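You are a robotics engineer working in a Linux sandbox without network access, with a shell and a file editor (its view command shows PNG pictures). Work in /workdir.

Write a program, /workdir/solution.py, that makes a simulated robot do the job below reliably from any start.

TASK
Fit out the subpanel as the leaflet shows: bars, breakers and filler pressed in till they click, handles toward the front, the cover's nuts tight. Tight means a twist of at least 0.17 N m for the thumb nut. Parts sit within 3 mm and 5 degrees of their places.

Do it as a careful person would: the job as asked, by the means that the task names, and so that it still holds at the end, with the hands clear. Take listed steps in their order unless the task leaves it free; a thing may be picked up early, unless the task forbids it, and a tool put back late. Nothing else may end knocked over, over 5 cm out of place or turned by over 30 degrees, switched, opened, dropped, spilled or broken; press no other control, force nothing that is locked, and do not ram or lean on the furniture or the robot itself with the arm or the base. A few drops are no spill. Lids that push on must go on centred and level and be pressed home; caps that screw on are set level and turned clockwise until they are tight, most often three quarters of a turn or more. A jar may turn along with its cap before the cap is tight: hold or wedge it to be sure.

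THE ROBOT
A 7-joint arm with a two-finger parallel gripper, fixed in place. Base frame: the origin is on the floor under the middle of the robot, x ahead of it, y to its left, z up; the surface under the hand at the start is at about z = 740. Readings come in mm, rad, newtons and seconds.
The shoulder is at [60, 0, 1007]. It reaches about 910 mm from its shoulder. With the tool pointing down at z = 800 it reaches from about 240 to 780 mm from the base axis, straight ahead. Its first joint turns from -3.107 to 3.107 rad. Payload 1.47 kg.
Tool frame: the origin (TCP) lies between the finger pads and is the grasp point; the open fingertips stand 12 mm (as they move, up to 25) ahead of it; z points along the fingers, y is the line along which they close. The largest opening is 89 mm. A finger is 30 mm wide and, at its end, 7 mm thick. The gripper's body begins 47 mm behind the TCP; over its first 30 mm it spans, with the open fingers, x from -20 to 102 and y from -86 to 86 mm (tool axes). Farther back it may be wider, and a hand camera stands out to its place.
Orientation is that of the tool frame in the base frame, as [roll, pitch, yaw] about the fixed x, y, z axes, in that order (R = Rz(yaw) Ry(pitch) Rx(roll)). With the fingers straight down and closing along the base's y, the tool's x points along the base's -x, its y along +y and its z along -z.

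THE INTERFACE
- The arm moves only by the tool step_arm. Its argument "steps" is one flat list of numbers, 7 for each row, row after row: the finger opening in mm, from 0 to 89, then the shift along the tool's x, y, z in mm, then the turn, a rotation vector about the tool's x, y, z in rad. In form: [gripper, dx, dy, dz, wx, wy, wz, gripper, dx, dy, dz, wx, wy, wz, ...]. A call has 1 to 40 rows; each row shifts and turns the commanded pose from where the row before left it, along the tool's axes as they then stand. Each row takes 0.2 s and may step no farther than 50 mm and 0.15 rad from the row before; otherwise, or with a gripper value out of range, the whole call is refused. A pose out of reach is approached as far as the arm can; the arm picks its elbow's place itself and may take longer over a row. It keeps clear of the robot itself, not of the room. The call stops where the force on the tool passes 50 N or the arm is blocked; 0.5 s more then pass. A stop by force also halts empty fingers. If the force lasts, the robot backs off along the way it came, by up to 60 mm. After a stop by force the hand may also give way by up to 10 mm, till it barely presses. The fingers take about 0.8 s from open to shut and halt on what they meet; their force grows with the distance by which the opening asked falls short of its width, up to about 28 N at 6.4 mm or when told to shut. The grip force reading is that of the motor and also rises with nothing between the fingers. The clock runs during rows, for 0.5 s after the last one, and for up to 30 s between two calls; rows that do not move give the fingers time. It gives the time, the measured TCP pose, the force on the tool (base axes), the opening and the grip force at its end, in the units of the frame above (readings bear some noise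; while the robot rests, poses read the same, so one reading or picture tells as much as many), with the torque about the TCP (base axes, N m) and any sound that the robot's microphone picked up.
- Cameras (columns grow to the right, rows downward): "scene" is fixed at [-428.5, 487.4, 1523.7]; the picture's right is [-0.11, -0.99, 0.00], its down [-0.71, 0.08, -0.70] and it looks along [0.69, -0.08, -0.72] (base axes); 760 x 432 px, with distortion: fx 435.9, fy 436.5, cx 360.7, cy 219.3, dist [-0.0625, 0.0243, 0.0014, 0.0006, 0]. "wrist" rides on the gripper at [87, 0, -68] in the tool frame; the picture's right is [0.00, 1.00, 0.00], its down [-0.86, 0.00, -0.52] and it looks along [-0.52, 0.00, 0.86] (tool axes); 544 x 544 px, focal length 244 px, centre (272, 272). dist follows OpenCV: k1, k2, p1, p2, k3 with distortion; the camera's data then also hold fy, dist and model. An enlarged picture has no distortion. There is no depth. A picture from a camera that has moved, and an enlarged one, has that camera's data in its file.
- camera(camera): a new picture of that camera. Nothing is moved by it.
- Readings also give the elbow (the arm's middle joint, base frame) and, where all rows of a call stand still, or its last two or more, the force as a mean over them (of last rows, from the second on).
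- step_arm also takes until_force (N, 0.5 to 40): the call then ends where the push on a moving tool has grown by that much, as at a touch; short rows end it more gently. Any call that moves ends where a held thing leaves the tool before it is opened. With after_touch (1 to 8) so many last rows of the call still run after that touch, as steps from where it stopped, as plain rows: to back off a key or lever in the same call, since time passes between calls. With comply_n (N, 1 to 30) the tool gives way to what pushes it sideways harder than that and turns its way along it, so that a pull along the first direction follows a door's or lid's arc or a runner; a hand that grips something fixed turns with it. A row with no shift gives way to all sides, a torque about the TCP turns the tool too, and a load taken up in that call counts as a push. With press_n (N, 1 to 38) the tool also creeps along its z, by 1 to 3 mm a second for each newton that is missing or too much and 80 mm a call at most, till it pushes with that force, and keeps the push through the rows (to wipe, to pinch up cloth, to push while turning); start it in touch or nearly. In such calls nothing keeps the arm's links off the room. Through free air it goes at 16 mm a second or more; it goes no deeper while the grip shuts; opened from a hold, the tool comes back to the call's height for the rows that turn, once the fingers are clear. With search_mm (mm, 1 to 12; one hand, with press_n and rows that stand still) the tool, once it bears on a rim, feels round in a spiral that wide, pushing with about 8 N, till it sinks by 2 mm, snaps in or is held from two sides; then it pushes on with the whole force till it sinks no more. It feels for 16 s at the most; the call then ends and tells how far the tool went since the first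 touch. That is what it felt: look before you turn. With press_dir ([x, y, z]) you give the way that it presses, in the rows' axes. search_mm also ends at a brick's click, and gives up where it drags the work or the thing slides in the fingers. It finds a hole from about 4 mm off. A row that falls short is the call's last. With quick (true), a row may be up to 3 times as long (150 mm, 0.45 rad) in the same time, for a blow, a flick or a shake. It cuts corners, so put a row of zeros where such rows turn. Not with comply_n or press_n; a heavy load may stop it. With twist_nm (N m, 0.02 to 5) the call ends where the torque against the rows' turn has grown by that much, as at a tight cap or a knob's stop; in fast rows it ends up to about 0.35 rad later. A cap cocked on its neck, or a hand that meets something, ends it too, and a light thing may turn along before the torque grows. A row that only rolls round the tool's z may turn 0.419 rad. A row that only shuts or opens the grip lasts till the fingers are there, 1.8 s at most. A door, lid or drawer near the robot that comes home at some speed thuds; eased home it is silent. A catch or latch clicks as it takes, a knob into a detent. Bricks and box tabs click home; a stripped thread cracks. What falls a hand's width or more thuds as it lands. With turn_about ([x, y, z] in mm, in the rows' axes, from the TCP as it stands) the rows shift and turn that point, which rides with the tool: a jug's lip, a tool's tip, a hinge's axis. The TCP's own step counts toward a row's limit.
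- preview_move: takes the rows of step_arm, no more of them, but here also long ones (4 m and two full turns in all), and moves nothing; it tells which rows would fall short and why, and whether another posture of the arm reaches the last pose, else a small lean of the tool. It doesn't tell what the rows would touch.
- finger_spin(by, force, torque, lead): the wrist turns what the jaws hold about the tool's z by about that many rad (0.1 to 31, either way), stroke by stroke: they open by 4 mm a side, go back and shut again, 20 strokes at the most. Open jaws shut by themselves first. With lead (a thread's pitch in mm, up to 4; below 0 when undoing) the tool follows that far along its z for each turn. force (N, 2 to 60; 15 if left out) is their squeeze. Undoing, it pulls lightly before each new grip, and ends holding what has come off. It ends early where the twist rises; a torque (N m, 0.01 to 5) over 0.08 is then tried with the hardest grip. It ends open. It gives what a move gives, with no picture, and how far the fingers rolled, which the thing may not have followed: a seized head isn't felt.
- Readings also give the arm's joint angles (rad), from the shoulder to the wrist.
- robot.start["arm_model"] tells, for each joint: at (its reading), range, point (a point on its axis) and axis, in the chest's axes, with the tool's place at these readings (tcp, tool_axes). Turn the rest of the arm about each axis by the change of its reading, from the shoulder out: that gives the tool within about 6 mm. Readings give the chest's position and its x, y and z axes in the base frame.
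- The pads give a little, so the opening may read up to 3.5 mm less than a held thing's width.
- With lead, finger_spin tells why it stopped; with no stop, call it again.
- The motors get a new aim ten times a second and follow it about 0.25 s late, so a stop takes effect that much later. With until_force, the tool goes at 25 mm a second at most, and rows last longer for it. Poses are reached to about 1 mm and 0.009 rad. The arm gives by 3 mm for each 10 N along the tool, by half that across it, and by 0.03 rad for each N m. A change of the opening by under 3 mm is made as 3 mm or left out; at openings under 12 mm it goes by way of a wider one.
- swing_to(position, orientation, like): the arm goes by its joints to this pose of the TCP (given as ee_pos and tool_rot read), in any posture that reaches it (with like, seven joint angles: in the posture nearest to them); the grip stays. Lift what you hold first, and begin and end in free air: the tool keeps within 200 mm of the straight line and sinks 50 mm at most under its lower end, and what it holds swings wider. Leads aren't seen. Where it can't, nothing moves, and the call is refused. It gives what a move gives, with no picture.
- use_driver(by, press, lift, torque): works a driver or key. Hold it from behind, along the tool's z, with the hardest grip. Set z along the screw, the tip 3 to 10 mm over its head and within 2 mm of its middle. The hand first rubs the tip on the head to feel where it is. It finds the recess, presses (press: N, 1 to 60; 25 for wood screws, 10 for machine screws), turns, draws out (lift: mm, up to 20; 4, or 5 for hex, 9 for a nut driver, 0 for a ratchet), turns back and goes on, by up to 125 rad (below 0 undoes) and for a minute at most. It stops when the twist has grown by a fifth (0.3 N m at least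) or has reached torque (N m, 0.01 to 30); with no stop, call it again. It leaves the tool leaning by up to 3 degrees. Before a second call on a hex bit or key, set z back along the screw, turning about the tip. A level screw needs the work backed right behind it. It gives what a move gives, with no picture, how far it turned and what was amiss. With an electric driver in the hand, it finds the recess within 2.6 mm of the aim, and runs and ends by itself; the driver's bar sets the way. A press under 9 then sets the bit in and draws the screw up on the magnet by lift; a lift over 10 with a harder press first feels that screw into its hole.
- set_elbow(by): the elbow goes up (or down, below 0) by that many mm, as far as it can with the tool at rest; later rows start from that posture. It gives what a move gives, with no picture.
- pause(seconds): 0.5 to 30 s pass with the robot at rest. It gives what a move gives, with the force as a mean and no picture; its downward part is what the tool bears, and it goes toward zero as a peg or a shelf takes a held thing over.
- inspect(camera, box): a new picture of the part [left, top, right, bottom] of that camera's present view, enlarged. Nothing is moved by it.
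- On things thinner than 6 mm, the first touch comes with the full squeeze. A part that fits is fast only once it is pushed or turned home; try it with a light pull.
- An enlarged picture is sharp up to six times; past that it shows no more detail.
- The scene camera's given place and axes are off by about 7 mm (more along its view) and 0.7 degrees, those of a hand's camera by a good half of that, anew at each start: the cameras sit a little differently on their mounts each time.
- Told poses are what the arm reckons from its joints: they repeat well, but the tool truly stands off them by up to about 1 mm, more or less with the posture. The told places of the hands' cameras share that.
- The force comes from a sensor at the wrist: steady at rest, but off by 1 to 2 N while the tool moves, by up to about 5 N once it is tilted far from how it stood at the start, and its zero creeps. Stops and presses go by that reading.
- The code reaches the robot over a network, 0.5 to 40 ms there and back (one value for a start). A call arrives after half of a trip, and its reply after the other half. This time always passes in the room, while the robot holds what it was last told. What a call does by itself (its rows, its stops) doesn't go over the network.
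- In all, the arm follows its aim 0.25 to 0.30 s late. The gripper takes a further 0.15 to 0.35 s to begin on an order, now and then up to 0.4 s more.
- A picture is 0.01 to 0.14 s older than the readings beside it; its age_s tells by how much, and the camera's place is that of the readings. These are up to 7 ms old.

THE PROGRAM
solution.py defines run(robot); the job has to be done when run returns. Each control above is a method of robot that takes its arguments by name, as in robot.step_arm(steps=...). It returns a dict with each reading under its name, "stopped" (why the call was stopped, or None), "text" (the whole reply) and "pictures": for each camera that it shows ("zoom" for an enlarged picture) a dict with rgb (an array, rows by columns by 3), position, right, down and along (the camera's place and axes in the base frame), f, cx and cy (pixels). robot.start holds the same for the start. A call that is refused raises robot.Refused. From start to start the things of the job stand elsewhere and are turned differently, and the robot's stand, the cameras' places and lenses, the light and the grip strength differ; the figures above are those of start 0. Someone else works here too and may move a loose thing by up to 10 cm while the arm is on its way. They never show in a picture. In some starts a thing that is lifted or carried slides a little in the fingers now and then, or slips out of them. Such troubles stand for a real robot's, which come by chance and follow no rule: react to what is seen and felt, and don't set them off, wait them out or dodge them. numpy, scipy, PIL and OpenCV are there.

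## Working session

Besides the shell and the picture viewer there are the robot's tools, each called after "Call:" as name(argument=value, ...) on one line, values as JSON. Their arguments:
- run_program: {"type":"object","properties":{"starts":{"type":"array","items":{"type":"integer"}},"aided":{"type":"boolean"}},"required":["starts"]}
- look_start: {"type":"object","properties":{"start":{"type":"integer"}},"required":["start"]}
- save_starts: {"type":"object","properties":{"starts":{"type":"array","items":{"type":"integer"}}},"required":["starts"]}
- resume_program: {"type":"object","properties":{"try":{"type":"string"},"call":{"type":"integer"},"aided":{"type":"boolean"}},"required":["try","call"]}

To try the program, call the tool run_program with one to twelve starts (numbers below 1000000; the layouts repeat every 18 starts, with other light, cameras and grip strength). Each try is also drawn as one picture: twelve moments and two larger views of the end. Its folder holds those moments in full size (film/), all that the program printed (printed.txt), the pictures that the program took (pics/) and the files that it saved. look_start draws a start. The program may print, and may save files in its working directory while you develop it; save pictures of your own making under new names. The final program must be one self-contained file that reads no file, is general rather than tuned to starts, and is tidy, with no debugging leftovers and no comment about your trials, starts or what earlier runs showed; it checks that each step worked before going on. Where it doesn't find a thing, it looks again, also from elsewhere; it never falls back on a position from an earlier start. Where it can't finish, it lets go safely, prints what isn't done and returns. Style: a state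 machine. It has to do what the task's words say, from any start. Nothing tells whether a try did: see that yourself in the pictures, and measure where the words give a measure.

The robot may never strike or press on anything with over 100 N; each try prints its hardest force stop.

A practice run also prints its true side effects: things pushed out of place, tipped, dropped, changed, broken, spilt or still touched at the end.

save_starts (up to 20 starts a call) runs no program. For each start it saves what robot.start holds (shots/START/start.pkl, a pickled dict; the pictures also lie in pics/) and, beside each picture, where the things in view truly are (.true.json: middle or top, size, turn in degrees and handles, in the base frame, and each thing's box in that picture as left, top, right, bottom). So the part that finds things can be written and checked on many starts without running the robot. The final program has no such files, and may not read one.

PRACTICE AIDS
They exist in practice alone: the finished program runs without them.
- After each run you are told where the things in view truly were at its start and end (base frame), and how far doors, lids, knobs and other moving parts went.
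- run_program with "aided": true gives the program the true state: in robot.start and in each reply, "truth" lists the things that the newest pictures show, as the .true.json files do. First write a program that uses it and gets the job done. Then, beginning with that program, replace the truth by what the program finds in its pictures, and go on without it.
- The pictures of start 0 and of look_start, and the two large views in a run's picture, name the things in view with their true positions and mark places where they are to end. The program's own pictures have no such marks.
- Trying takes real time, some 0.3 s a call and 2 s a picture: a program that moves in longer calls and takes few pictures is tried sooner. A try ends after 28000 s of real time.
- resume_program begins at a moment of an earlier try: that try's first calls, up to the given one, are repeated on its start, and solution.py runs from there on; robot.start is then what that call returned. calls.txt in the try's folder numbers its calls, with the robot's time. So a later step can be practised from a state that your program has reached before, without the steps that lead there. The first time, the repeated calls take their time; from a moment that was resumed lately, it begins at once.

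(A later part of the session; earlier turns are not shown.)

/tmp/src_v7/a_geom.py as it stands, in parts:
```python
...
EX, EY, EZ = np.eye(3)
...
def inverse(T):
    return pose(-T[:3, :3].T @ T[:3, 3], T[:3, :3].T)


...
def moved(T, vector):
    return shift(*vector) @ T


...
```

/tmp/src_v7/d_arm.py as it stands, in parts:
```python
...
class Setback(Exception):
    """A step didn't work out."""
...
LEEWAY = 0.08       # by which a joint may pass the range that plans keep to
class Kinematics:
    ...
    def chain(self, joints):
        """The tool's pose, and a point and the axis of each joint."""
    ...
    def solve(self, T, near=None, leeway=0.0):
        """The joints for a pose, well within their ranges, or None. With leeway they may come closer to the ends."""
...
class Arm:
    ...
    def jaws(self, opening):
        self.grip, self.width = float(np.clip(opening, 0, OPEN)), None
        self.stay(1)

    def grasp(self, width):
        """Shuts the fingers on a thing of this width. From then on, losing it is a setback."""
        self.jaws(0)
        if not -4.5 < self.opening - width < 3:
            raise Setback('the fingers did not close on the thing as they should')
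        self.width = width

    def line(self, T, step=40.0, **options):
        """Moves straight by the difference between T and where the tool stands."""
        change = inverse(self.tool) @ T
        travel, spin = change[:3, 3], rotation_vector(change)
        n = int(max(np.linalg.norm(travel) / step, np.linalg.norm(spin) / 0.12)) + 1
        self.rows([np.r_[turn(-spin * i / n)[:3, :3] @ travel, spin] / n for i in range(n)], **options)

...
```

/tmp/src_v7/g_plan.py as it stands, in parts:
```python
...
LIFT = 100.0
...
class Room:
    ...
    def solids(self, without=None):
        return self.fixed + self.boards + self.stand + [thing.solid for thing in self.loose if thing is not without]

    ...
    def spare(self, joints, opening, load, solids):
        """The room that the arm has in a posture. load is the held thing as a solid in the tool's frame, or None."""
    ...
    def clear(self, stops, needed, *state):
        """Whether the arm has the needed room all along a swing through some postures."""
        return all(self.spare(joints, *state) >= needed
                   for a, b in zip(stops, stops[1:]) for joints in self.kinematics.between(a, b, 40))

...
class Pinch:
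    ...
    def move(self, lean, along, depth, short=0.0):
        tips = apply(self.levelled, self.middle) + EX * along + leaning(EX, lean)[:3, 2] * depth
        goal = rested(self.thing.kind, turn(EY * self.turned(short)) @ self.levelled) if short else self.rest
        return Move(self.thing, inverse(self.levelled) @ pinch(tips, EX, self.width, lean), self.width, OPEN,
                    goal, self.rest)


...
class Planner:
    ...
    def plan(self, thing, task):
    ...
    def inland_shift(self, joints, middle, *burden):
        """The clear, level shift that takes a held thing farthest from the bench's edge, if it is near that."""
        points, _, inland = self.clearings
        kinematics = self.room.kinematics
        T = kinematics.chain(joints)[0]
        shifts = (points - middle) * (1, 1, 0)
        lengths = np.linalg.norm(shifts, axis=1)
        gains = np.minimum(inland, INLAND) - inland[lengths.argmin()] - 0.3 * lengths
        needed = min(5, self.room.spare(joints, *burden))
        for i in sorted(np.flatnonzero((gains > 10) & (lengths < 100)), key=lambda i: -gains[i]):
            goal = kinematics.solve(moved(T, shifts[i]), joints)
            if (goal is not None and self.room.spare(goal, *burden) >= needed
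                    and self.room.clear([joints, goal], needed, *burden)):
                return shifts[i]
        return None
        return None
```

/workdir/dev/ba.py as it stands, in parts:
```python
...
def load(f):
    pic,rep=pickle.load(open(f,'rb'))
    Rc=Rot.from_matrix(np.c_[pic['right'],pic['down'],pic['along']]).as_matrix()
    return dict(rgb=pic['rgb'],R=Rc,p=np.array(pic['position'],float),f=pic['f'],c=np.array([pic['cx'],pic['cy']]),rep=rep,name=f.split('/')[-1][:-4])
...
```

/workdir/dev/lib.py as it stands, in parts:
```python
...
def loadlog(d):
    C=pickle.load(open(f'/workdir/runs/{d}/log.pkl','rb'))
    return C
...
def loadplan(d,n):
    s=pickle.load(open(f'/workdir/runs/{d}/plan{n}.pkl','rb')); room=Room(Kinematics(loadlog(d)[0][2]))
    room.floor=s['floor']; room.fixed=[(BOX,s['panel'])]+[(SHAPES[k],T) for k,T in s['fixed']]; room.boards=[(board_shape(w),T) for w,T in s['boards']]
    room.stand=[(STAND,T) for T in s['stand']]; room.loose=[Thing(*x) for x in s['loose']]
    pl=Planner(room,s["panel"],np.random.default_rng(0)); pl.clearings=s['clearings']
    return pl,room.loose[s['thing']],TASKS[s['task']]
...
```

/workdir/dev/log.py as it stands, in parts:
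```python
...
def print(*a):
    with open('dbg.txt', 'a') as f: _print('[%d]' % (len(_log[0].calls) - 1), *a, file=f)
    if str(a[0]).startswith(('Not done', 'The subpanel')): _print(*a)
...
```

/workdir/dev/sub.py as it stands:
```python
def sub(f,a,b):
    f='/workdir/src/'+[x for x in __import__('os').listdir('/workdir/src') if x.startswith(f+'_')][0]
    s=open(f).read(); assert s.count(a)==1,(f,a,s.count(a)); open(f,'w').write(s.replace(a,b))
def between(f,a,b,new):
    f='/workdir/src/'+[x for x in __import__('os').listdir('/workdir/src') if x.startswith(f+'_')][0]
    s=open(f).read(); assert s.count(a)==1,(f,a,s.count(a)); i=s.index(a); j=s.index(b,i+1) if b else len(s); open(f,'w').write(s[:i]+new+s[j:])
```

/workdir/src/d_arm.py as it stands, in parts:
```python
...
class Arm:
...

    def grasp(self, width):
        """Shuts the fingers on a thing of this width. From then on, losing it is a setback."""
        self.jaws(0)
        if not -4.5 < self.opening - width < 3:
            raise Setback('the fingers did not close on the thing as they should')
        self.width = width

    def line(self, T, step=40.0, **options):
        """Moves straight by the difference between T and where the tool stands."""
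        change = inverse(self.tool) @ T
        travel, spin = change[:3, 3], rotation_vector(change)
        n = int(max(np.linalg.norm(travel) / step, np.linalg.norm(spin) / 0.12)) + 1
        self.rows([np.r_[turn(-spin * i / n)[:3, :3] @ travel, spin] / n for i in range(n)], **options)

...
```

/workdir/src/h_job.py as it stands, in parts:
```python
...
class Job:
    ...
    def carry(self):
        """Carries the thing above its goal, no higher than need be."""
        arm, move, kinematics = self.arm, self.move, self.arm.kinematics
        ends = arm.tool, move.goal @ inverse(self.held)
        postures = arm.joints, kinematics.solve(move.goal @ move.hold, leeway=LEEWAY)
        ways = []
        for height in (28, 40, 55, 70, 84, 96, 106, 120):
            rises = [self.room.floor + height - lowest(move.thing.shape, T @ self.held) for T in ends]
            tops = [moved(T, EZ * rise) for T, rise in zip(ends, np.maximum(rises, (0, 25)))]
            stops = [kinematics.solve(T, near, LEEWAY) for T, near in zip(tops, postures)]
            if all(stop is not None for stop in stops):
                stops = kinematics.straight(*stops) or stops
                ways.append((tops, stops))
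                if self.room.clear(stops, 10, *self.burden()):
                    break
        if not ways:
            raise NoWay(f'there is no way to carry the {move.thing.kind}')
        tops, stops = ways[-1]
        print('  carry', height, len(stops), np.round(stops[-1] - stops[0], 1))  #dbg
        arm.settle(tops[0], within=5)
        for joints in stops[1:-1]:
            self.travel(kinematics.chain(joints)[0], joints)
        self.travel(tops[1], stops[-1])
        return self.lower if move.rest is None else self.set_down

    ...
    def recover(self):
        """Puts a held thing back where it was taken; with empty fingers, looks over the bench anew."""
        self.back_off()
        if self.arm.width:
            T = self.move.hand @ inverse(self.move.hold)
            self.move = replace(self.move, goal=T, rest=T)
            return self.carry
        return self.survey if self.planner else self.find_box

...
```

```bash
cd /workdir; cat dev/calls.py; cat /tmp/txt.py; cat dev/log.py; python - <<'EOF'
import pickle
L=pickle.load(open('/workdir/runs/030_start40/log.pkl','rb'))
print(type(L), len(L))
EOF
```

```text
exec(open('/workdir/dev/lib.py').read())
C=loadlog(sys.argv[1]); a,b=int(sys.argv[2]),int(sys.argv[3])
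for i in range(a,min(b+1,len(C))):
    n,kw,r=C[i]
    k={x:(np.round(y,2).tolist() if x!='steps' else (len(y)//7,y[0],np.round(np.reshape(y,(-1,7))[:,1:].sum(0),2).tolist())) for x,y in kw.items() if x not in('camera','orientation','press_dir')}
    if n in('pause',): continue
    print(i,n,k,'->',r if isinstance(r,str) else [r.get(x) for x in ('ee_pos','wrist_force','finger_gap')+(('joint angles',) if len(sys.argv)>4 else ())]+[(r['stopped'] or '')[:90]]+[l[:160] for l in r['text'].split('\n') if l.split(':')[0] not in ('time_s','ee_pos','tool_rot','wrist_force','moment','finger_gap','finger_force','joint angles','elbow','chest position','chest axes',"joints allow a turn about the tool's z of") and not l.startswith(('stopped','mean')) and 'ee_pos' in r])
import sys; sys.path.insert(0,'/workdir/dev')
from lib import *
C=loadlog(sys.argv[1])
for i in map(int,sys.argv[2:]):
    n,kw,rep=C[i]; print(i,n,{k:v for k,v in kw.items() if k!='steps'} if isinstance(kw,dict) else kw); print(rep if isinstance(rep,str) else rep['text']); print()


# ---- dev logger
import pickle, time, traceback
class Logged:
    def __init__(s, robot):
        s.r = robot; s.Refused = robot.Refused; s.start = robot.start; s.calls = [('start', {}, s.pack(robot.start))]
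    def pack(s, rep):
        rep = dict(rep)
        rep['pictures'] = {k: dict(p, rgb=cv2.imencode('.png', np.ascontiguousarray(p['rgb'][..., :3]))[1]) for k, p in rep.get('pictures', {}).items()}
        return rep
    def __getattr__(s, name):
        def f(**kw):
            try:
                rep = getattr(s.r, name)(**kw)
            except s.Refused as e:
                s.calls.append((name, kw, str(e))); raise
            s.calls.append((name, kw, s.pack(rep)))
            return rep
        return f
_run = run
_print = print
_log = []
def print(*a):
    with open('dbg.txt', 'a') as f: _print('[%d]' % (len(_log[0].calls) - 1), *a, file=f)
    if str(a[0]).startswith(('Not done', 'The subpanel')): _print(*a)
def xyt(T): return np.r_[T[:3,3],heading(T[:3,0])/DEG]
def run(robot):
    np.set_printoptions(suppress=True, precision=2, linewidth=170)
    r = Logged(robot); _log[:] = [r]; t = time.process_time()
    try:
        _run(r)
    except Exception:
        _print(traceback.format_exc())
    finally:
        pickle.dump(r.calls, open('log.pkl', 'wb'))
        _print('cpu', round(time.process_time() - t), 'calls', len(r.calls), 'pics', sum(1 for c in r.calls if isinstance(c[2], dict) and c[2]['pictures']))
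_plan = Planner.plan
def _logged_plan(self, thing, task):
    r = self.room; t = time.process_time()
    name = lambda s: [k for k, v in SHAPES.items() if v is s][0]
    state = dict(panel=self.panel, clearings=self.clearings, floor=r.floor, fixed=[(name(s), T) for s, T in r.fixed[1:]], boards=[(s.high[0] - 10, T) for s, T in r.boards],
                 stand=[T for s, T in r.stand], loose=[(x.kind, x.pose.copy()) for x in r.loose], thing=r.loose.index(thing), task=TASKS.index(task))
    pickle.dump(state, open('plan%d.pkl' % (len(_log[0].calls) - 1), 'wb'))
    return _plan(self, thing, task)
Planner.plan = _logged_plan
def _dump(name, x): pickle.dump(x, open('%s%d.pkl' % (name, len(_log[0].calls) - 1), 'wb'))
<class 'list'> 957
```

```bash
cd /workdir; tail -4 src/g_plan.py; python dev/calls.py 030_start45 80 109 j | cut -c1-260; python - <<'EOF'
import pickle
L=pickle.load(open('/workdir/runs/030_start40/log.pkl','rb'))
for i,(n,kw,r) in enumerate(L):
    if isinstance(r,dict) and r['stopped'] and 'until_force' not in kw and 'twist_nm' not in kw: print(i,n,r['stopped'][:200])
EOF
python - <<'EOF'
import pickle
L=pickle.load(open('/workdir/runs/030_start45/log.pkl','rb'))
print(L[0][2]['arm_model']['range'])
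EOF
```

```text
                    and self.room.clear([joints, goal], needed, *burden)):
                return shifts[i]
        return None
        return None
80 swing_to {'position': [464.3, 55.12, 861.9], 'like': [0.44, -0.18, -0.32, 2.66, -0.19, 0.4, -2.91]} -> [[464.8, 55.0, 862.1], [0.2, -0.6, 0.4], 88.7, [0.4, -0.178, -0.274, 2.653, -0.166, 0.408, -2.93], '']
82 inspect {'box': [195, 140, 351, 296]} -> [None, None, None, None, '']
83 step_arm {'steps': (1, 89.0, [0.0, 0.0, 0.0, 0.0, 0.0, 0.0])} -> [[464.8, 55.0, 862.0], [0.2, -0.6, 0.4], 88.7, [0.4, -0.178, -0.274, 2.653, -0.166, 0.408, -2.93], '']
84 step_arm {'steps': (1, 89.0, [1.3, 0.3, -0.28, 0.0, -0.01, -0.0])} -> [[462.6, 55.5, 861.5], [0.2, -0.2, 0.3], 88.7, [0.393, -0.187, -0.267, 2.667, -0.185, 0.394, -2.913], '']
85 step_arm {'steps': (11, 89.0, [22.09, -0.15, 84.73, -0.0, 0.01, 0.0]), 'until_force': 6} -> [[464.4, 55.7, 774.1], [0.2, -0.6, 0.4], 88.7, [0.382, 0.12, -0.225, 2.693, 0.045, 0.07, -3.079], '']
86 step_arm {'steps': (1, 89.0, [0.98, -0.41, -0.1, 0.0, 0.0, 0.0])} -> [[463.6, 55.1, 774.4], [0.2, -0.5, 0.3], 88.7, [0.38, 0.119, -0.225, 2.697, 0.044, 0.066, -3.079], '']
87 step_arm {'steps': (1, 89.0, [0.25, 0.14, 0.41, 0.0, 0.0, 0.0])} -> [[462.9, 54.7, 773.5], [0.3, -0.6, 0.4], 88.7, [0.307, 0.119, -0.164, 2.7, -0.014, 0.063, -3.037], '']
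88 step_arm {'steps': (1, 89.0, [-0.68, 0.5, -0.27, 0.0, 0.0, 0.0])} -> [[463.4, 55.3, 774.7], [0.3, -0.6, 0.1], 88.7, [0.309, 0.117, -0.164, 2.697, -0.014, 0.068, -3.035], '']
89 step_arm {'steps': (1, 89.0, [0.15, -0.07, 0.75, 0.0, 0.0, 0.0])} -> [[463.6, 55.3, 773.2], [0.2, -0.6, 0.3], 88.7, [0.307, 0.12, -0.162, 2.697, -0.012, 0.065, -3.037], '']
90 step_arm {'steps': (1, 89.0, [-0.05, -0.06, -0.75, 0.0, 0.0, 0.0])} -> [[463.6, 55.1, 774.5], [0.3, -0.9, 0.5], 88.7, [0.227, 0.115, -0.096, 2.697, -0.079, 0.068, -2.986], '']
91 step_arm {'steps': (5, 89.0, [3.4, 0.11, 12.1, 0.0, 0.0, 0.0]), 'until_force': 6} -> [[462.4, 55.4, 761.7], [0.4, -0.6, 0.4], 88.7, [0.096, 0.162, -0.003, 2.683, -0.278, 0.042, -2.826], '']
92 step_arm {'steps': (1, 0.0, [0.0, 0.0, 0.0, 0.0, 0.0, 0.0])} -> [[462.6, 55.4, 762.0], [0.2, -0.6, 0.4], 79.9, [0.098, 0.162, -0.005, 2.683, -0.279, 0.044, -2.826], '']
93 step_arm {'steps': (4, 0.0, [-5.55, -0.08, -21.29, 0.0, 0.0, 0.0]), 'until_force': 15} -> [[462.7, 55.1, 783.4], [-0.1, -0.5, 0.0], 79.9, [0.047, 0.079, 0.063, 2.693, -0.197, 0.115, -2.892], '']
94 step_arm {'steps': (2, 0.0, [-36.48, -22.78, 9.67, 0.0, 0.0, 0.0])} -> [[502.1, 34.6, 783.7], [0.3, -0.2, 0.0], 79.9, [-0.028, 0.169, 0.089, 2.566, -0.124, 0.152, -3.018], '']
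95 step_arm {'steps': (1, 0.0, [-4.78, -0.07, -18.17, 0.0, 0.0, 0.0])} -> [[501.3, 34.4, 802.7], [0.1, -0.5, -0.2], 79.9, [-0.045, 0.106, 0.113, 2.567, -0.087, 0.213, -3.044], '']
96 step_arm {'steps': (2, 0.0, [0.0, 0.0, 0.0, 0.0, 0.0, 0.0])} -> [[501.6, 34.6, 803.0], [0.1, -0.5, -0.1], 79.9, [-0.045, 0.106, 0.113, 2.567, -0.087, 0.213, -3.046], '']
97 step_arm {'steps': (5, 0.0, [-5.08, -0.07, -19.34, 0.0, 0.0, 0.0]), 'until_force': 15} -> [[501.3, 34.7, 823.0], [0.0, -0.4, 0.2], 79.9, [-0.051, 0.044, 0.126, 2.564, -0.051, 0.278, -3.074], '']
98 step_arm {'steps': (2, 0.0, [0.0, 0.0, 0.0, 0.0, 0.0, 0.0])} -> [[501.7, 34.9, 822.6], [0.2, -0.6, -0.2], 79.9, [-0.051, 0.045, 0.126, 2.562, -0.052, 0.278, -3.072], '']
99 step_arm {'steps': (5, 0.0, [-5.06, -0.07, -19.35, 0.0, 0.0, 0.0]), 'until_force': 15} -> [[501.4, 34.8, 842.6], [0.2, -0.6, 0.0], 79.9, [-1.522, 0.438, 1.552, 2.487, -0.897, 0.548, -2.464], '']
100 step_arm {'steps': (2, 0.0, [0.0, 0.0, 0.0, 0.0, 0.0, 0.0])} -> [[501.4, 34.8, 842.5], [0.2, -0.5, 0.0], 79.9, [-1.52, 0.438, 1.552, 2.487, -0.897, 0.548, -2.464], '']
101 step_arm {'steps': (5, 0.0, [-5.08, -0.07, -19.34, 0.0, 0.0, 0.0]), 'until_force': 15} -> [[501.2, 34.9, 863.5], [0.0, -0.6, -0.2], 79.9, [-1.621, 0.473, 1.681, 2.477, -0.867, 0.621, -2.487], '']
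102 step_arm {'steps': (2, 0.0, [0.0, 0.0, 0.0, 0.0, 0.0, 0.0])} -> [[501.2, 34.8, 863.4], [0.0, -0.6, -0.1], 79.9, [-1.621, 0.471, 1.679, 2.477, -0.869, 0.621, -2.487], '']
103 step_arm {'steps': (5, 0.0, [-5.1, -0.07, -19.34, 0.0, 0.0, 0.0]), 'until_force': 15} -> [[501.5, 34.8, 883.4], [0.1, -0.7, -0.1], 79.9, [-1.688, 0.513, 1.778, 2.459, -0.85, 0.696, -2.499], '']
104 step_arm {'steps': (2, 0.0, [0.0, 0.0, 0.0, 0.0, 0.0, 0.0])} -> [[501.4, 34.8, 883.0], [0.1, -0.6, 0.1], 79.9, [-1.688, 0.513, 1.778, 2.459, -0.85, 0.696, -2.499], '']
105 step_arm {'steps': (4, 0.0, [-5.08, -0.07, -19.34, 0.0, 0.0, 0.0]), 'until_force': 15} -> [[501.2, 34.4, 902.7], [0.3, -0.7, 0.2], 79.9, [-1.735, 0.553, 1.855, 2.438, -0.834, 0.77, -2.51], '']
106 swing_to {'position': [472.6, 29.03, 820.98], 'like': [-0.91, 0.0, 1.03, 2.57, -0.51, 0.46, -2.71]} -> [[473.3, 29.1, 820.8], [0.6, -0.6, -0.2], 79.9, [-0.997, 0.014, 1.112, 2.56, -0.522, 0.463, -2.7], '']
107 swing_to {'position': [462.61, 55.19, 790.35], 'like': [-0.09, 0.06, 0.2, 2.69, -0.19, 0.14, -2.9]} -> [[462.4, 55.5, 790.2], [0.5, -0.5, 0.1], 79.9, [-0.12, 0.056, 0.234, 2.691, -0.182, 0.147, -2.906], '']
108 step_arm {'steps': (3, 0.0, [3.88, -0.34, 15.73, 0.0, -0.0, -0.0]), 'until_force': 5} -> [[463.3, 54.8, 774.7], [0.1, -0.5, 0.2], 79.9, [-0.098, 0.117, 0.183, 2.683, -0.291, 0.094, -2.822], '']
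109 step_arm {'steps': (14, 0.0, [5.85, 0.41, 19.87, 0.0, -0.0, -0.0]), 'until_force': 2.5} -> [[462.5, 54.8, 762.2], [0.4, -0.7, 0.3], 79.9, [-0.031, 0.164, 0.096, 2.679, -0.405, 0.044, -2.737], 'stopped in row 10: the force on the tool changed by as much as 
87 step_arm stopped in row 1: the force on the tool passed its limit at 50 N (the readings are from after the stop); the commanded pose is now the measured one
287 step_arm stopped in row 2: the held thing left the tool; the commanded pose is now the measured one
573 step_arm stopped in row 2: it sank and bears again, or is held from two sides; the commanded pose is now the measured one
[[-3.05433, 3.05433], [-2.02458, 2.05949], [-3.05433, 3.05433], [-0.05236, 3.15905], [-3.05433, 3.05433], [-1.65806, 3.10669], [-3.05433, 3.05433]]
```

```bash
cd /workdir; sed -n 1,14p runs/030_start40/dbg.txt | cut -c1-200; python dev/calls.py 030_start40 78 92 j | cut -c1-330; python /tmp/txt.py 030_start40 87; cat /tmp/v.py; cat dev/lib.py
```

```text
[31] calibrated [374.57 516.12 740.42 -44.86] [ 0.07  0.45 -5.53] 0.5452056616823605 9
[72] survey 9 2 12 of 12 []
[79] study terminal bar [0. 0. 1.] [1.15 0.52 0.04] 0.69 [0.99, 0.5]
[79] plan terminal bar (array([ 520., -120.,    0.]), array([0., 0., 1.])) from [  47.65 -150.11    8.91] lean [0, 0] 80 89 False
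[82]   hover [-0.54 -0.39  0.  ] 0.81 220 [ 0.87  0.08  0.13  2.29 -0.02  0.78 -2.68]
[87] Setback in take: the fingers did not close on the thing as they should
[117] survey 9 2 12 of 12 []
[124] study terminal bar [0. 0. 1.] [ 1.15  0.6  -0.38] 0.65 [0.99, 0.5]
[124] plan terminal bar final from [ 112.35 -214.52    8.51] lean [0, 0] 10 28 False
[127]   hover [-0.74  0.03  0.02] 0.9 129 [ 0.84 -0.18  0.02  2.53  0.    0.79 -1.33]
[133]   take [ 0.06 -0.37  0.1 ] [ 1.58  2.01 -7.93] 10.0 [-0.4  0.1  0.1] [ 0.83  0.09  0.04  2.6  -0.01  0.45 -1.3 ]
[134]   inland [48.13 43.83 -0.  ]
[135]   carry 84 2 [ 0.3  0.4 -0.  -0.5  0.   0.1  0.1]
[139]   slide 0.6
79 camera {} -> [None, None, None, None, '']
80 swing_to {'position': [302.47, 376.1, 857.85], 'like': [1.0, 0.08, -0.0, 2.28, -0.0, 0.78, -2.7]} -> [[302.4, 376.3, 858.3], [-0.2, 0.0, -0.1], 88.8, [0.866, 0.082, 0.134, 2.283, -0.017, 0.777, -2.683], '']
82 inspect {'box': [199, 180, 344, 325]} -> [None, None, None, None, '']
83 step_arm {'steps': (1, 89.0, [0.0, 0.0, 0.0, 0.0, 0.0, 0.0])} -> [[302.2, 376.3, 858.1], [-0.3, 0.2, -0.1], 88.8, [0.866, 0.082, 0.134, 2.285, -0.017, 0.777, -2.681], '']
84 step_arm {'steps': (12, 89.0, [0.54, -0.28, 88.25, -0.0, -0.0, -0.0]), 'until_force': 6} -> [[302.3, 376.4, 769.1], [-0.3, 0.2, 0.0], 88.8, [0.862, 0.288, 0.133, 2.33, -0.077, 0.527, -2.637], '']
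85 step_arm {'steps': (1, 89.0, [0.68, -0.39, -0.75, -0.0, -0.0, -0.0])} -> [[302.0, 375.3, 770.1], [-0.3, 0.1, -0.2], 88.8, [0.86, 0.283, 0.133, 2.335, -0.077, 0.527, -2.639], '']
86 step_arm {'steps': (5, 89.0, [-0.15, 0.4, 12.24, -0.0, -0.0, -0.0]), 'until_force': 6} -> [[301.4, 376.1, 758.2], [-0.3, 0.2, 0.0], 88.8, [0.857, 0.314, 0.134, 2.339, -0.082, 0.487, -2.644], '']
87 step_arm {'steps': (1, 0.0, [0.0, 0.0, 0.0, 0.0, 0.0, 0.0])} -> [[303.0, 375.9, 764.8], [-0.5, 0.2, -0.1], 0.0, [0.855, 0.302, 0.136, 2.328, -0.084, 0.518, -2.642], 'stopped in row 1: the force on the tool passed its limit at 50 N (the readings are from af', 'stops so far: 1, the hardest at 50 N']
88 step_arm {'steps': (2, 0.0, [0.0, 0.0, 0.0, 0.0, 0.0, 0.0])} -> [[304.4, 376.1, 765.2], [-0.2, 0.2, -0.2], 0.0, [0.853, 0.3, 0.136, 2.33, -0.084, 0.515, -2.644], '', 'stops so far: 1, the hardest at 50 N']
89 step_arm {'steps': (22, 0.0, [-0.35, -0.0, -175.22, 0.0, 0.0, 0.0]), 'until_force': 12} -> [[303.7, 375.8, 941.3], [-0.6, 0.2, -0.2], 0.0, [0.81, -0.045, 0.183, 2.169, 0.009, 1.014, -2.71], '', 'stops so far: 1, the hardest at 50 N']
90 step_arm {'steps': (1, 89.0, [0.0, 0.0, 0.0, 0.0, 0.0, 0.0])} -> [[303.7, 375.9, 941.3], [-0.4, 0.2, -0.2], 88.8, [0.81, -0.045, 0.183, 2.169, 0.009, 1.014, -2.71], '', 'stops so far: 1, the hardest at 50 N']
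91 swing_to {'position': [135.16, 745.56, 1008.01], 'like': [1.47, 0.6, 0.0, 1.31, 0.0, 0.69, -0.0]} -> [[135.1, 745.9, 1007.3], [0.0, 0.4, -0.2], 88.8, [1.48, 0.6, -0.014, 1.304, 0.012, 0.698, -0.003], '', 'stops so far: 1, the hardest at 50 N']
87 step_arm {}
time_s: 113.7
ee_pos: [303.0, 375.9, 764.8]
tool_rot: [-3.14, -0.002, -2.582]
wrist_force: [-0.5, 0.2, -0.1]
mean force: [0.19, -2.8, 9.11]
moment: [-0.04, -0.06, 0.02]
finger_gap: 0.0
finger_force: 22.8
joint angles: [0.855, 0.302, 0.136, 2.328, -0.084, 0.518, -2.642]
elbow: [143.7, 107.9, 1270.9]
joints allow a turn about the tool's z of: [6.283, -1.047]
chest position: [-0.1, 0.1, 1007.0]
chest axes: [[1.0, 0.0, 0.0], [0.0, 1.0, 0.0001], [0.0, -0.0001, 1.0]]
stops so far: 1, the hardest at 50 N
stopped in row 1: the force on the tool passed its limit at 50 N (the readings are from after the stop); the commanded pose is now the measured one

exec(open('/workdir/dev/lib.py').read())
d=sys.argv[1]; n=int(sys.argv[2]); k=int(sys.argv[3]) if len(sys.argv)>3 else 4
C=loadlog(d); P,M=pickle.load(open(glob.glob(f'/workdir/runs/{d}/ref*.pkl')[0],'rb'))
pl,th,task=loadplan(d,n)
idx=[i for i,c in enumerate(C) if c[0] in('inspect','camera') and i<=n][-k:]+[i for i,c in enumerate(C) if c[0] in('inspect','camera') and i>n][:1]
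ims=[]
for v in logviews(C,M,idx):
    im=overlay(v,[th.solid],1.0); u=v.project(th.middle[None])[0].astype(int)
    r=int(v.f*70/np.linalg.norm(v.camera[:3,3]-th.middle))
    im=np.pad(im,((r,r),(r,r),(0,0)))[u[1]:u[1]+2*r,u[0]:u[0]+2*r]; ims.append(cv2.resize(im,(400,400),interpolation=cv2.INTER_CUBIC))
show(ims,3)
import glob,pickle,sys,os,json,time
for _f in sorted(glob.glob('/workdir/src/[a-y]_*.py')): exec(compile(open(_f).read(),_f,'exec'))
np.set_printoptions(suppress=True,precision=3,linewidth=170)
CAM=pose((87.04,0,-67.47),np.c_[EY,(-.8559,0,-.5171),(-.5171,0,.8559)])
def loadv(f,mount=np.eye(4),gap=None):
    pic,rep=pickle.load(open(f,'rb'))[:2]
    told=pose(pic['position'],Rotation.from_matrix(np.c_[pic['right'],pic['down'],pic['along']]).as_matrix())
    v=View(pic,told@inverse(CAM),gap or rep.get('finger_gap',88),mount); v.name=os.path.basename(f)[:-4]; v.rep=rep
    return v
def overlay(v,items=(),scale=1.,gam=.7,hand=False,others=()):
    im=(255*(v.rgb/255.)**gam).astype(np.uint8)
    if hand:
        m=v.hand_mask(0.01).astype(np.uint8); im[cv2.morphologyEx(m,cv2.MORPH_GRADIENT,np.ones((2,2)))>0]=(0,255,255)
    im=cv2.resize(im,None,fx=scale,fy=scale,interpolation=cv2.INTER_CUBIC)
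    for shape,T in items:
        f=EdgeFit(shape,[v],None,[1],others,margin=1); w=f.visible(v,inverse(v.camera)@T)[0]
        for u in (v.project(apply(T,shape.points[w>0]))+.5)*scale-.5: cv2.circle(im,(int(u[0]*8),int(u[1]*8)),5,(255,0,255),-1,cv2.LINE_AA,3)
    return im
def show(ims,cols,f='/tmp/m.png'):
    h=max(i.shape[0] for i in ims); w=max(i.shape[1] for i in ims)
    out=np.zeros((h*((len(ims)+cols-1)//cols),w*cols,3),np.uint8)
    for j,i in enumerate(ims):
        if i.ndim==2: i=np.repeat(i[...,None],3,2)
        out[j//cols*h:j//cols*h+i.shape[0],j%cols*w:j%cols*w+i.shape[1]]=i
    cv2.imwrite(f,out[:,:,::-1])
def xyt(T): return np.r_[T[:3,3],heading(T[:3,0])/DEG]
def loadlog(d):
    C=pickle.load(open(f'/workdir/runs/{d}/log.pkl','rb'))
    return C
def unpack(rep):
    if isinstance(rep,str): return rep
    rep=dict(rep); rep['pictures']={k:dict(p,rgb=cv2.imdecode(p['rgb'],cv2.IMREAD_COLOR)) for k,p in rep['pictures'].items()}
    return rep
def logviews(C,mount=np.eye(4),only=None):
    out=[]
    for i,(n,kw,rep) in enumerate(C):
        if isinstance(rep,str): continue
        if 'ee_pos' in rep: last=rep
        if n in('camera','inspect') and (only is None or i in only):
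            r=unpack(rep); tool=pose(last['ee_pos'],Rotation.from_euler('xyz',last['tool_rot']).as_matrix())
            v=View(list(r['pictures'].values())[0],tool,last['finger_gap'],mount); v.n=i; v.kind=n; v.truth=r.get('truth'); out.append(v)
    return out
def survey(d):
    """panel, mount, survey views, truth"""
    f=f'/workdir/runs/{d}/cal.pkl'; C=loadlog(d); V=logviews(C); B=[v for v in V if v.kind=='inspect']
    if not os.path.exists(f):
        T=spot_box([v for v in V if v.n<B[0].n][-1])[0]; T=fit_resting(BOX,T,B[:1],reach=14,lift=10)[0]
        pickle.dump(calibrate(T,B)[:2],open(f,'wb'))
    P,M=pickle.load(open(f,'rb'))
    for v in V: v.camera=v.tool@CAMERA@M
    s=int(d.split('start')[1])%18
    truth=json.load(open(f'/workdir/shots/{s}/pics/000_scene.true.json'))['things']
    return P,M,[v for v in V if v.n>B[-1].n],truth
def loadplan(d,n):
    s=pickle.load(open(f'/workdir/runs/{d}/plan{n}.pkl','rb')); room=Room(Kinematics(loadlog(d)[0][2]))
    room.floor=s['floor']; room.fixed=[(BOX,s['panel'])]+[(SHAPES[k],T) for k,T in s['fixed']]; room.boards=[(board_shape(w),T) for w,T in s['boards']]
    room.stand=[(STAND,T) for T in s['stand']]; room.loose=[Thing(*x) for x in s['loose']]
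    pl=Planner(room,s["panel"],np.random.default_rng(0)); pl.clearings=s['clearings']
    return pl,room.loose[s['thing']],TASKS[s['task']]
def lean_of(T): return round(np.degrees(np.arcsin(-T[2,0])))
```

```bash
cd /workdir; cat dev/mkres.py; grep -n "def tip_reach" -A5 src/*.py; grep -n "grip == 0\|\.grip\b" src/*.py
```

```text
"""mkres.py RUN NDONE [extra python]: writes /tmp/res.py, a harness that goes on after NDONE tasks; prints the call to resume at"""
import sys,glob,pickle,re
import numpy as np
d,n=sys.argv[1],int(sys.argv[2])
P,M=pickle.load(open(sorted(glob.glob(f'/workdir/runs/{d}/ref*.pkl'))[-1],'rb'))
calls=[int(l[1:l.index(']')]) for l in open(f'/workdir/runs/{d}/dbg.txt') if 'Done:' in l]
start=pickle.load(open(f'/workdir/runs/{d}/log.pkl','rb'))[0][2]
open('/tmp/res.py','w').write(f'''

_Job = Job
def _resume(robot):
    robot.start.update({ {k:np.array(start[k]).tolist() if k!='arm_model' else {a:np.array(b).tolist() for a,b in start[k].items()} for k in ('arm_model','chest position','chest axes')}!r})
    r0 = robot.pause(seconds=0.5); robot.start.update({{k: v for k, v in r0.items() if not k.startswith('chest')}}); robot.start['pictures'] = robot.camera(camera='wrist')['pictures']
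    j = Job(robot); arm, room = j.arm, j.room
    j.panel, arm.mount = np.array({P.tolist()}), np.array({M.tolist()})
    room.fixed, room.floor = [(BOX, j.panel)], j.panel[2, 3]
    room.boards = [(board_shape(1100), j.panel @ shift(-550, 135))]
    for task in TASKS[:{n}]:
        j.thing = Thing(task.kind, j.panel @ shift(*task.seat)); room.fixed.append(j.thing.solid); j.todo.pop(0)
        j.clipped += [j.thing] * bool(HANDLING[task.kind].press)
    arm.clicks = len(j.clipped)
    j.box_stands = [s for i in range(4) for s in itertools.islice(room.viewpoints(apply(j.panel, EZ * 40), 300, unit(0.45 * j.panel[:3, :3] @ level(i * np.pi / 2) - EZ)), 1)]
    j.box_before = j.box_views(); j.planner = Planner(room, j.panel, j.random)
    _dump('ref', (j.panel, arm.mount))
    j.find_box = j.survey
    {sys.argv[3] if len(sys.argv)>3 else ''}
    j.run()
_run = _resume
''')
print('resume at',calls[n-1])
src/b_models.py:111:def tip_reach(opening):
src/b_models.py-112-    """How far the fingertips stand ahead of the TCP; the fingers swing on 55 mm links."""
src/b_models.py-113-    return float(np.sqrt(55 ** 2 - (opening / 2 - 9) ** 2) - 29.5)
src/b_models.py-114-
src/b_models.py-115-
src/b_models.py-116-@lru_cache(maxsize=None)
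src/d_arm.py:109:        self.grip = OPEN
src/d_arm.py:136:            steps = [float(v) for row in rows[first:first + 40] for v in (self.grip, *row)]
src/d_arm.py:145:        self.grip, self.width = float(np.clip(opening, 0, OPEN)), None
src/h_job.py:507:        if not arm.width and arm.grip == 0 and arm.opening > 2:
```

```bash
cd /workdir; cat > /tmp/ed.py <<'EOF'
exec(open('/workdir/dev/sub.py').read())
between('d','    def grasp(self, width):','    def line(','''    def grasp(self, width):
        """Shuts the fingers on a thing of this width. From then on, losing it is a setback.
        The tips advance as they close from wide, so on a wide thing they first feel whether it is there."""
        for opening in (width - 8, 0) if width > 40 else (0,):
            self.jaws(opening)
            if not -4.5 < self.opening - width < 3:
                raise Setback('the fingers did not close on the thing as they should')
        self.width = width

''')
sub('h',"if not arm.width and arm.grip == 0 and arm.opening > 2:","if not arm.width and arm.opening > arm.grip + 2:")
sub('g','''                return shifts[i]
        return None
        return None''','''                return shifts[i]
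        return None''')
sub('g','''            if (goal is not None and self.room.spare(goal, *burden) >= needed
                    and self.room.clear([joints, goal], needed, *burden)):
''','''            if goal is None or kinematics.solve(moved(T, shifts[i] + EZ * LIFT), goal) is None:
                continue
            if self.room.spare(goal, *burden) >= needed and self.room.clear([joints, goal], needed, *burden):
''')
sub('h','''            stops = [kinematics.solve(T, near, LEEWAY) for T, near in zip(tops, postures)]
''','''            stops = [kinematics.solve(tops[0], arm.joints, 2 * LEEWAY), kinematics.solve(tops[1], final, LEEWAY)]
''')
sub('h','''        postures = arm.joints, kinematics.solve(move.goal @ move.hold, leeway=LEEWAY)
''','''        final = kinematics.solve(move.goal @ move.hold, leeway=LEEWAY)
''')
sub('h','''            T = self.move.hand @ inverse(self.move.hold)
''','''            self.planner.failures.append(self.move.hand)
            T = self.move.hand @ inverse(self.move.hold)
''')
EOF
python /tmp/ed.py; tail -22 src/g_plan.py; ./build.sh dev/log.py
cat > /tmp/t.py <<'EOF'
exec(open('/workdir/dev/lib.py').read())
d='030_start45'; C=loadlog(d); pl,th,task=loadplan(d,79); room=pl.room; K=room.kinematics
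mv=pl.plan(th,task)
for n in (93,131,171,94,95):
    while 'joint angles' not in C[n][2]: n-=1
    for m in (n-1,n):
        r=C[m][2]; J=np.array(r['joint angles']); T=K.chain(J)[0]
        held=inverse(mv.hold)
        print(m,J,T[:3,3].round(),pl.inland_shift(J,th.middle,80,(th.shape,held),room.solids(th)),[None if (q:=K.solve(moved(T,EZ*h),J,2*LEEWAY)) is None else q[[2,6]].round(2).tolist() for h in (0,20,40,60,80,100)])
EOF
python /tmp/t.py
```

```text
        chosen = []
        for i in usable[np.argsort(cost[usable])]:
            if len(chosen) < 14 and all(np.linalg.norm(points[i] - other) > 55 for _, other in chosen):
                chosen.append((cost[i], points[i]))
        return chosen

    def inland_shift(self, joints, middle, *burden):
        """The clear, level shift that takes a held thing farthest from the bench's edge, if it is near that."""
        points, _, inland = self.clearings
        kinematics = self.room.kinematics
        T = kinematics.chain(joints)[0]
        shifts = (points - middle) * (1, 1, 0)
        lengths = np.linalg.norm(shifts, axis=1)
        gains = np.minimum(inland, INLAND) - inland[lengths.argmin()] - 0.3 * lengths
        needed = min(5, self.room.spare(joints, *burden))
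        for i in sorted(np.flatnonzero((gains > 10) & (lengths < 100)), key=lambda i: -gains[i]):
            goal = kinematics.solve(moved(T, shifts[i]), joints)
            if goal is None or kinematics.solve(moved(T, shifts[i] + EZ * LIFT), goal) is None:
                continue
            if self.room.spare(goal, *burden) >= needed and self.room.clear([joints, goal], needed, *burden):
                return shifts[i]
        return None
2411 solution.py
92 [ 0.098  0.162 -0.005  2.683 -0.279  0.044 -2.826] [463.  56. 762.] [38.026 24.346 -0.   ] [[0.01, -2.81], [0.17, -2.85], [0.05, -2.95], [-0.19, -2.95], [-0.28, -2.92], [-0.31, -2.91]]
93 [ 0.047  0.079  0.063  2.693 -0.197  0.115 -2.892] [463.  55. 784.] [38.026 24.346 -0.   ] [[0.17, -2.85], [0.03, -2.95], [-0.2, -2.94], [-0.28, -2.92], [-0.31, -2.9], [-0.32, -2.89]]
130 [ 0.213  0.162 -0.091  2.688 -0.126  0.033 -2.946] [464.  55. 763.] [38.022 39.346 -0.   ] [[0.02, -2.81], [0.18, -2.85], [0.06, -2.96], [-0.2, -2.95], [-0.29, -2.93], [-0.32, -2.91]]
131 [ 0.091  0.08   0.026  2.693 -0.164  0.112 -2.92 ] [463.  56. 784.] [38.026 24.346 -0.   ] [[0.19, -2.86], [0.04, -2.96], [-0.21, -2.95], [-0.3, -2.92], [-0.32, -2.91], [-0.33, -2.9]]
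170 [ 0.244  0.161 -0.108  2.697 -0.049  0.023 -3.021] [463.  55. 762.] [38.022 39.346 -0.   ] [[0.05, -2.81], [0.23, -2.86], [0.06, -2.99], [-0.26, -2.97], [-0.34, -2.94], [-0.36, -2.91]]
171 [ 0.138  0.077 -0.016  2.7   -0.12   0.105 -2.969] [462.  55. 784.] [38.022 39.346 -0.   ] [[0.24, -2.87], [0.02, -2.99], [-0.27, -2.97], [-0.34, -2.93], [-0.36, -2.91], [-0.36, -2.9]]
93 [ 0.047  0.079  0.063  2.693 -0.197  0.115 -2.892] [463.  55. 784.] [38.026 24.346 -0.   ] [[0.17, -2.85], [0.03, -2.95], [-0.2, -2.94], [-0.28, -2.92], [-0.31, -2.9], [-0.32, -2.89]]
94 [-0.028  0.169  0.089  2.566 -0.124  0.152 -3.018] [502.  35. 784.] None [[0.34, -2.86], [0.44, -2.94], [0.28, -3.06], None, [-0.31, -3.06], [-0.4, -3.03]]
94 [-0.028  0.169  0.089  2.566 -0.124  0.152 -3.018] [502.  35. 784.] None [[0.34, -2.86], [0.44, -2.94], [0.28, -3.06], None, [-0.31, -3.06], [-0.4, -3.03]]
95 [-0.045  0.106  0.113  2.567 -0.087  0.213 -3.044] [502.  34. 803.] None [[0.43, -2.94], [0.28, -3.05], [-0.07, -3.09], [-0.31, -3.06], [-0.39, -3.02], [-0.44, -3.0]]
```

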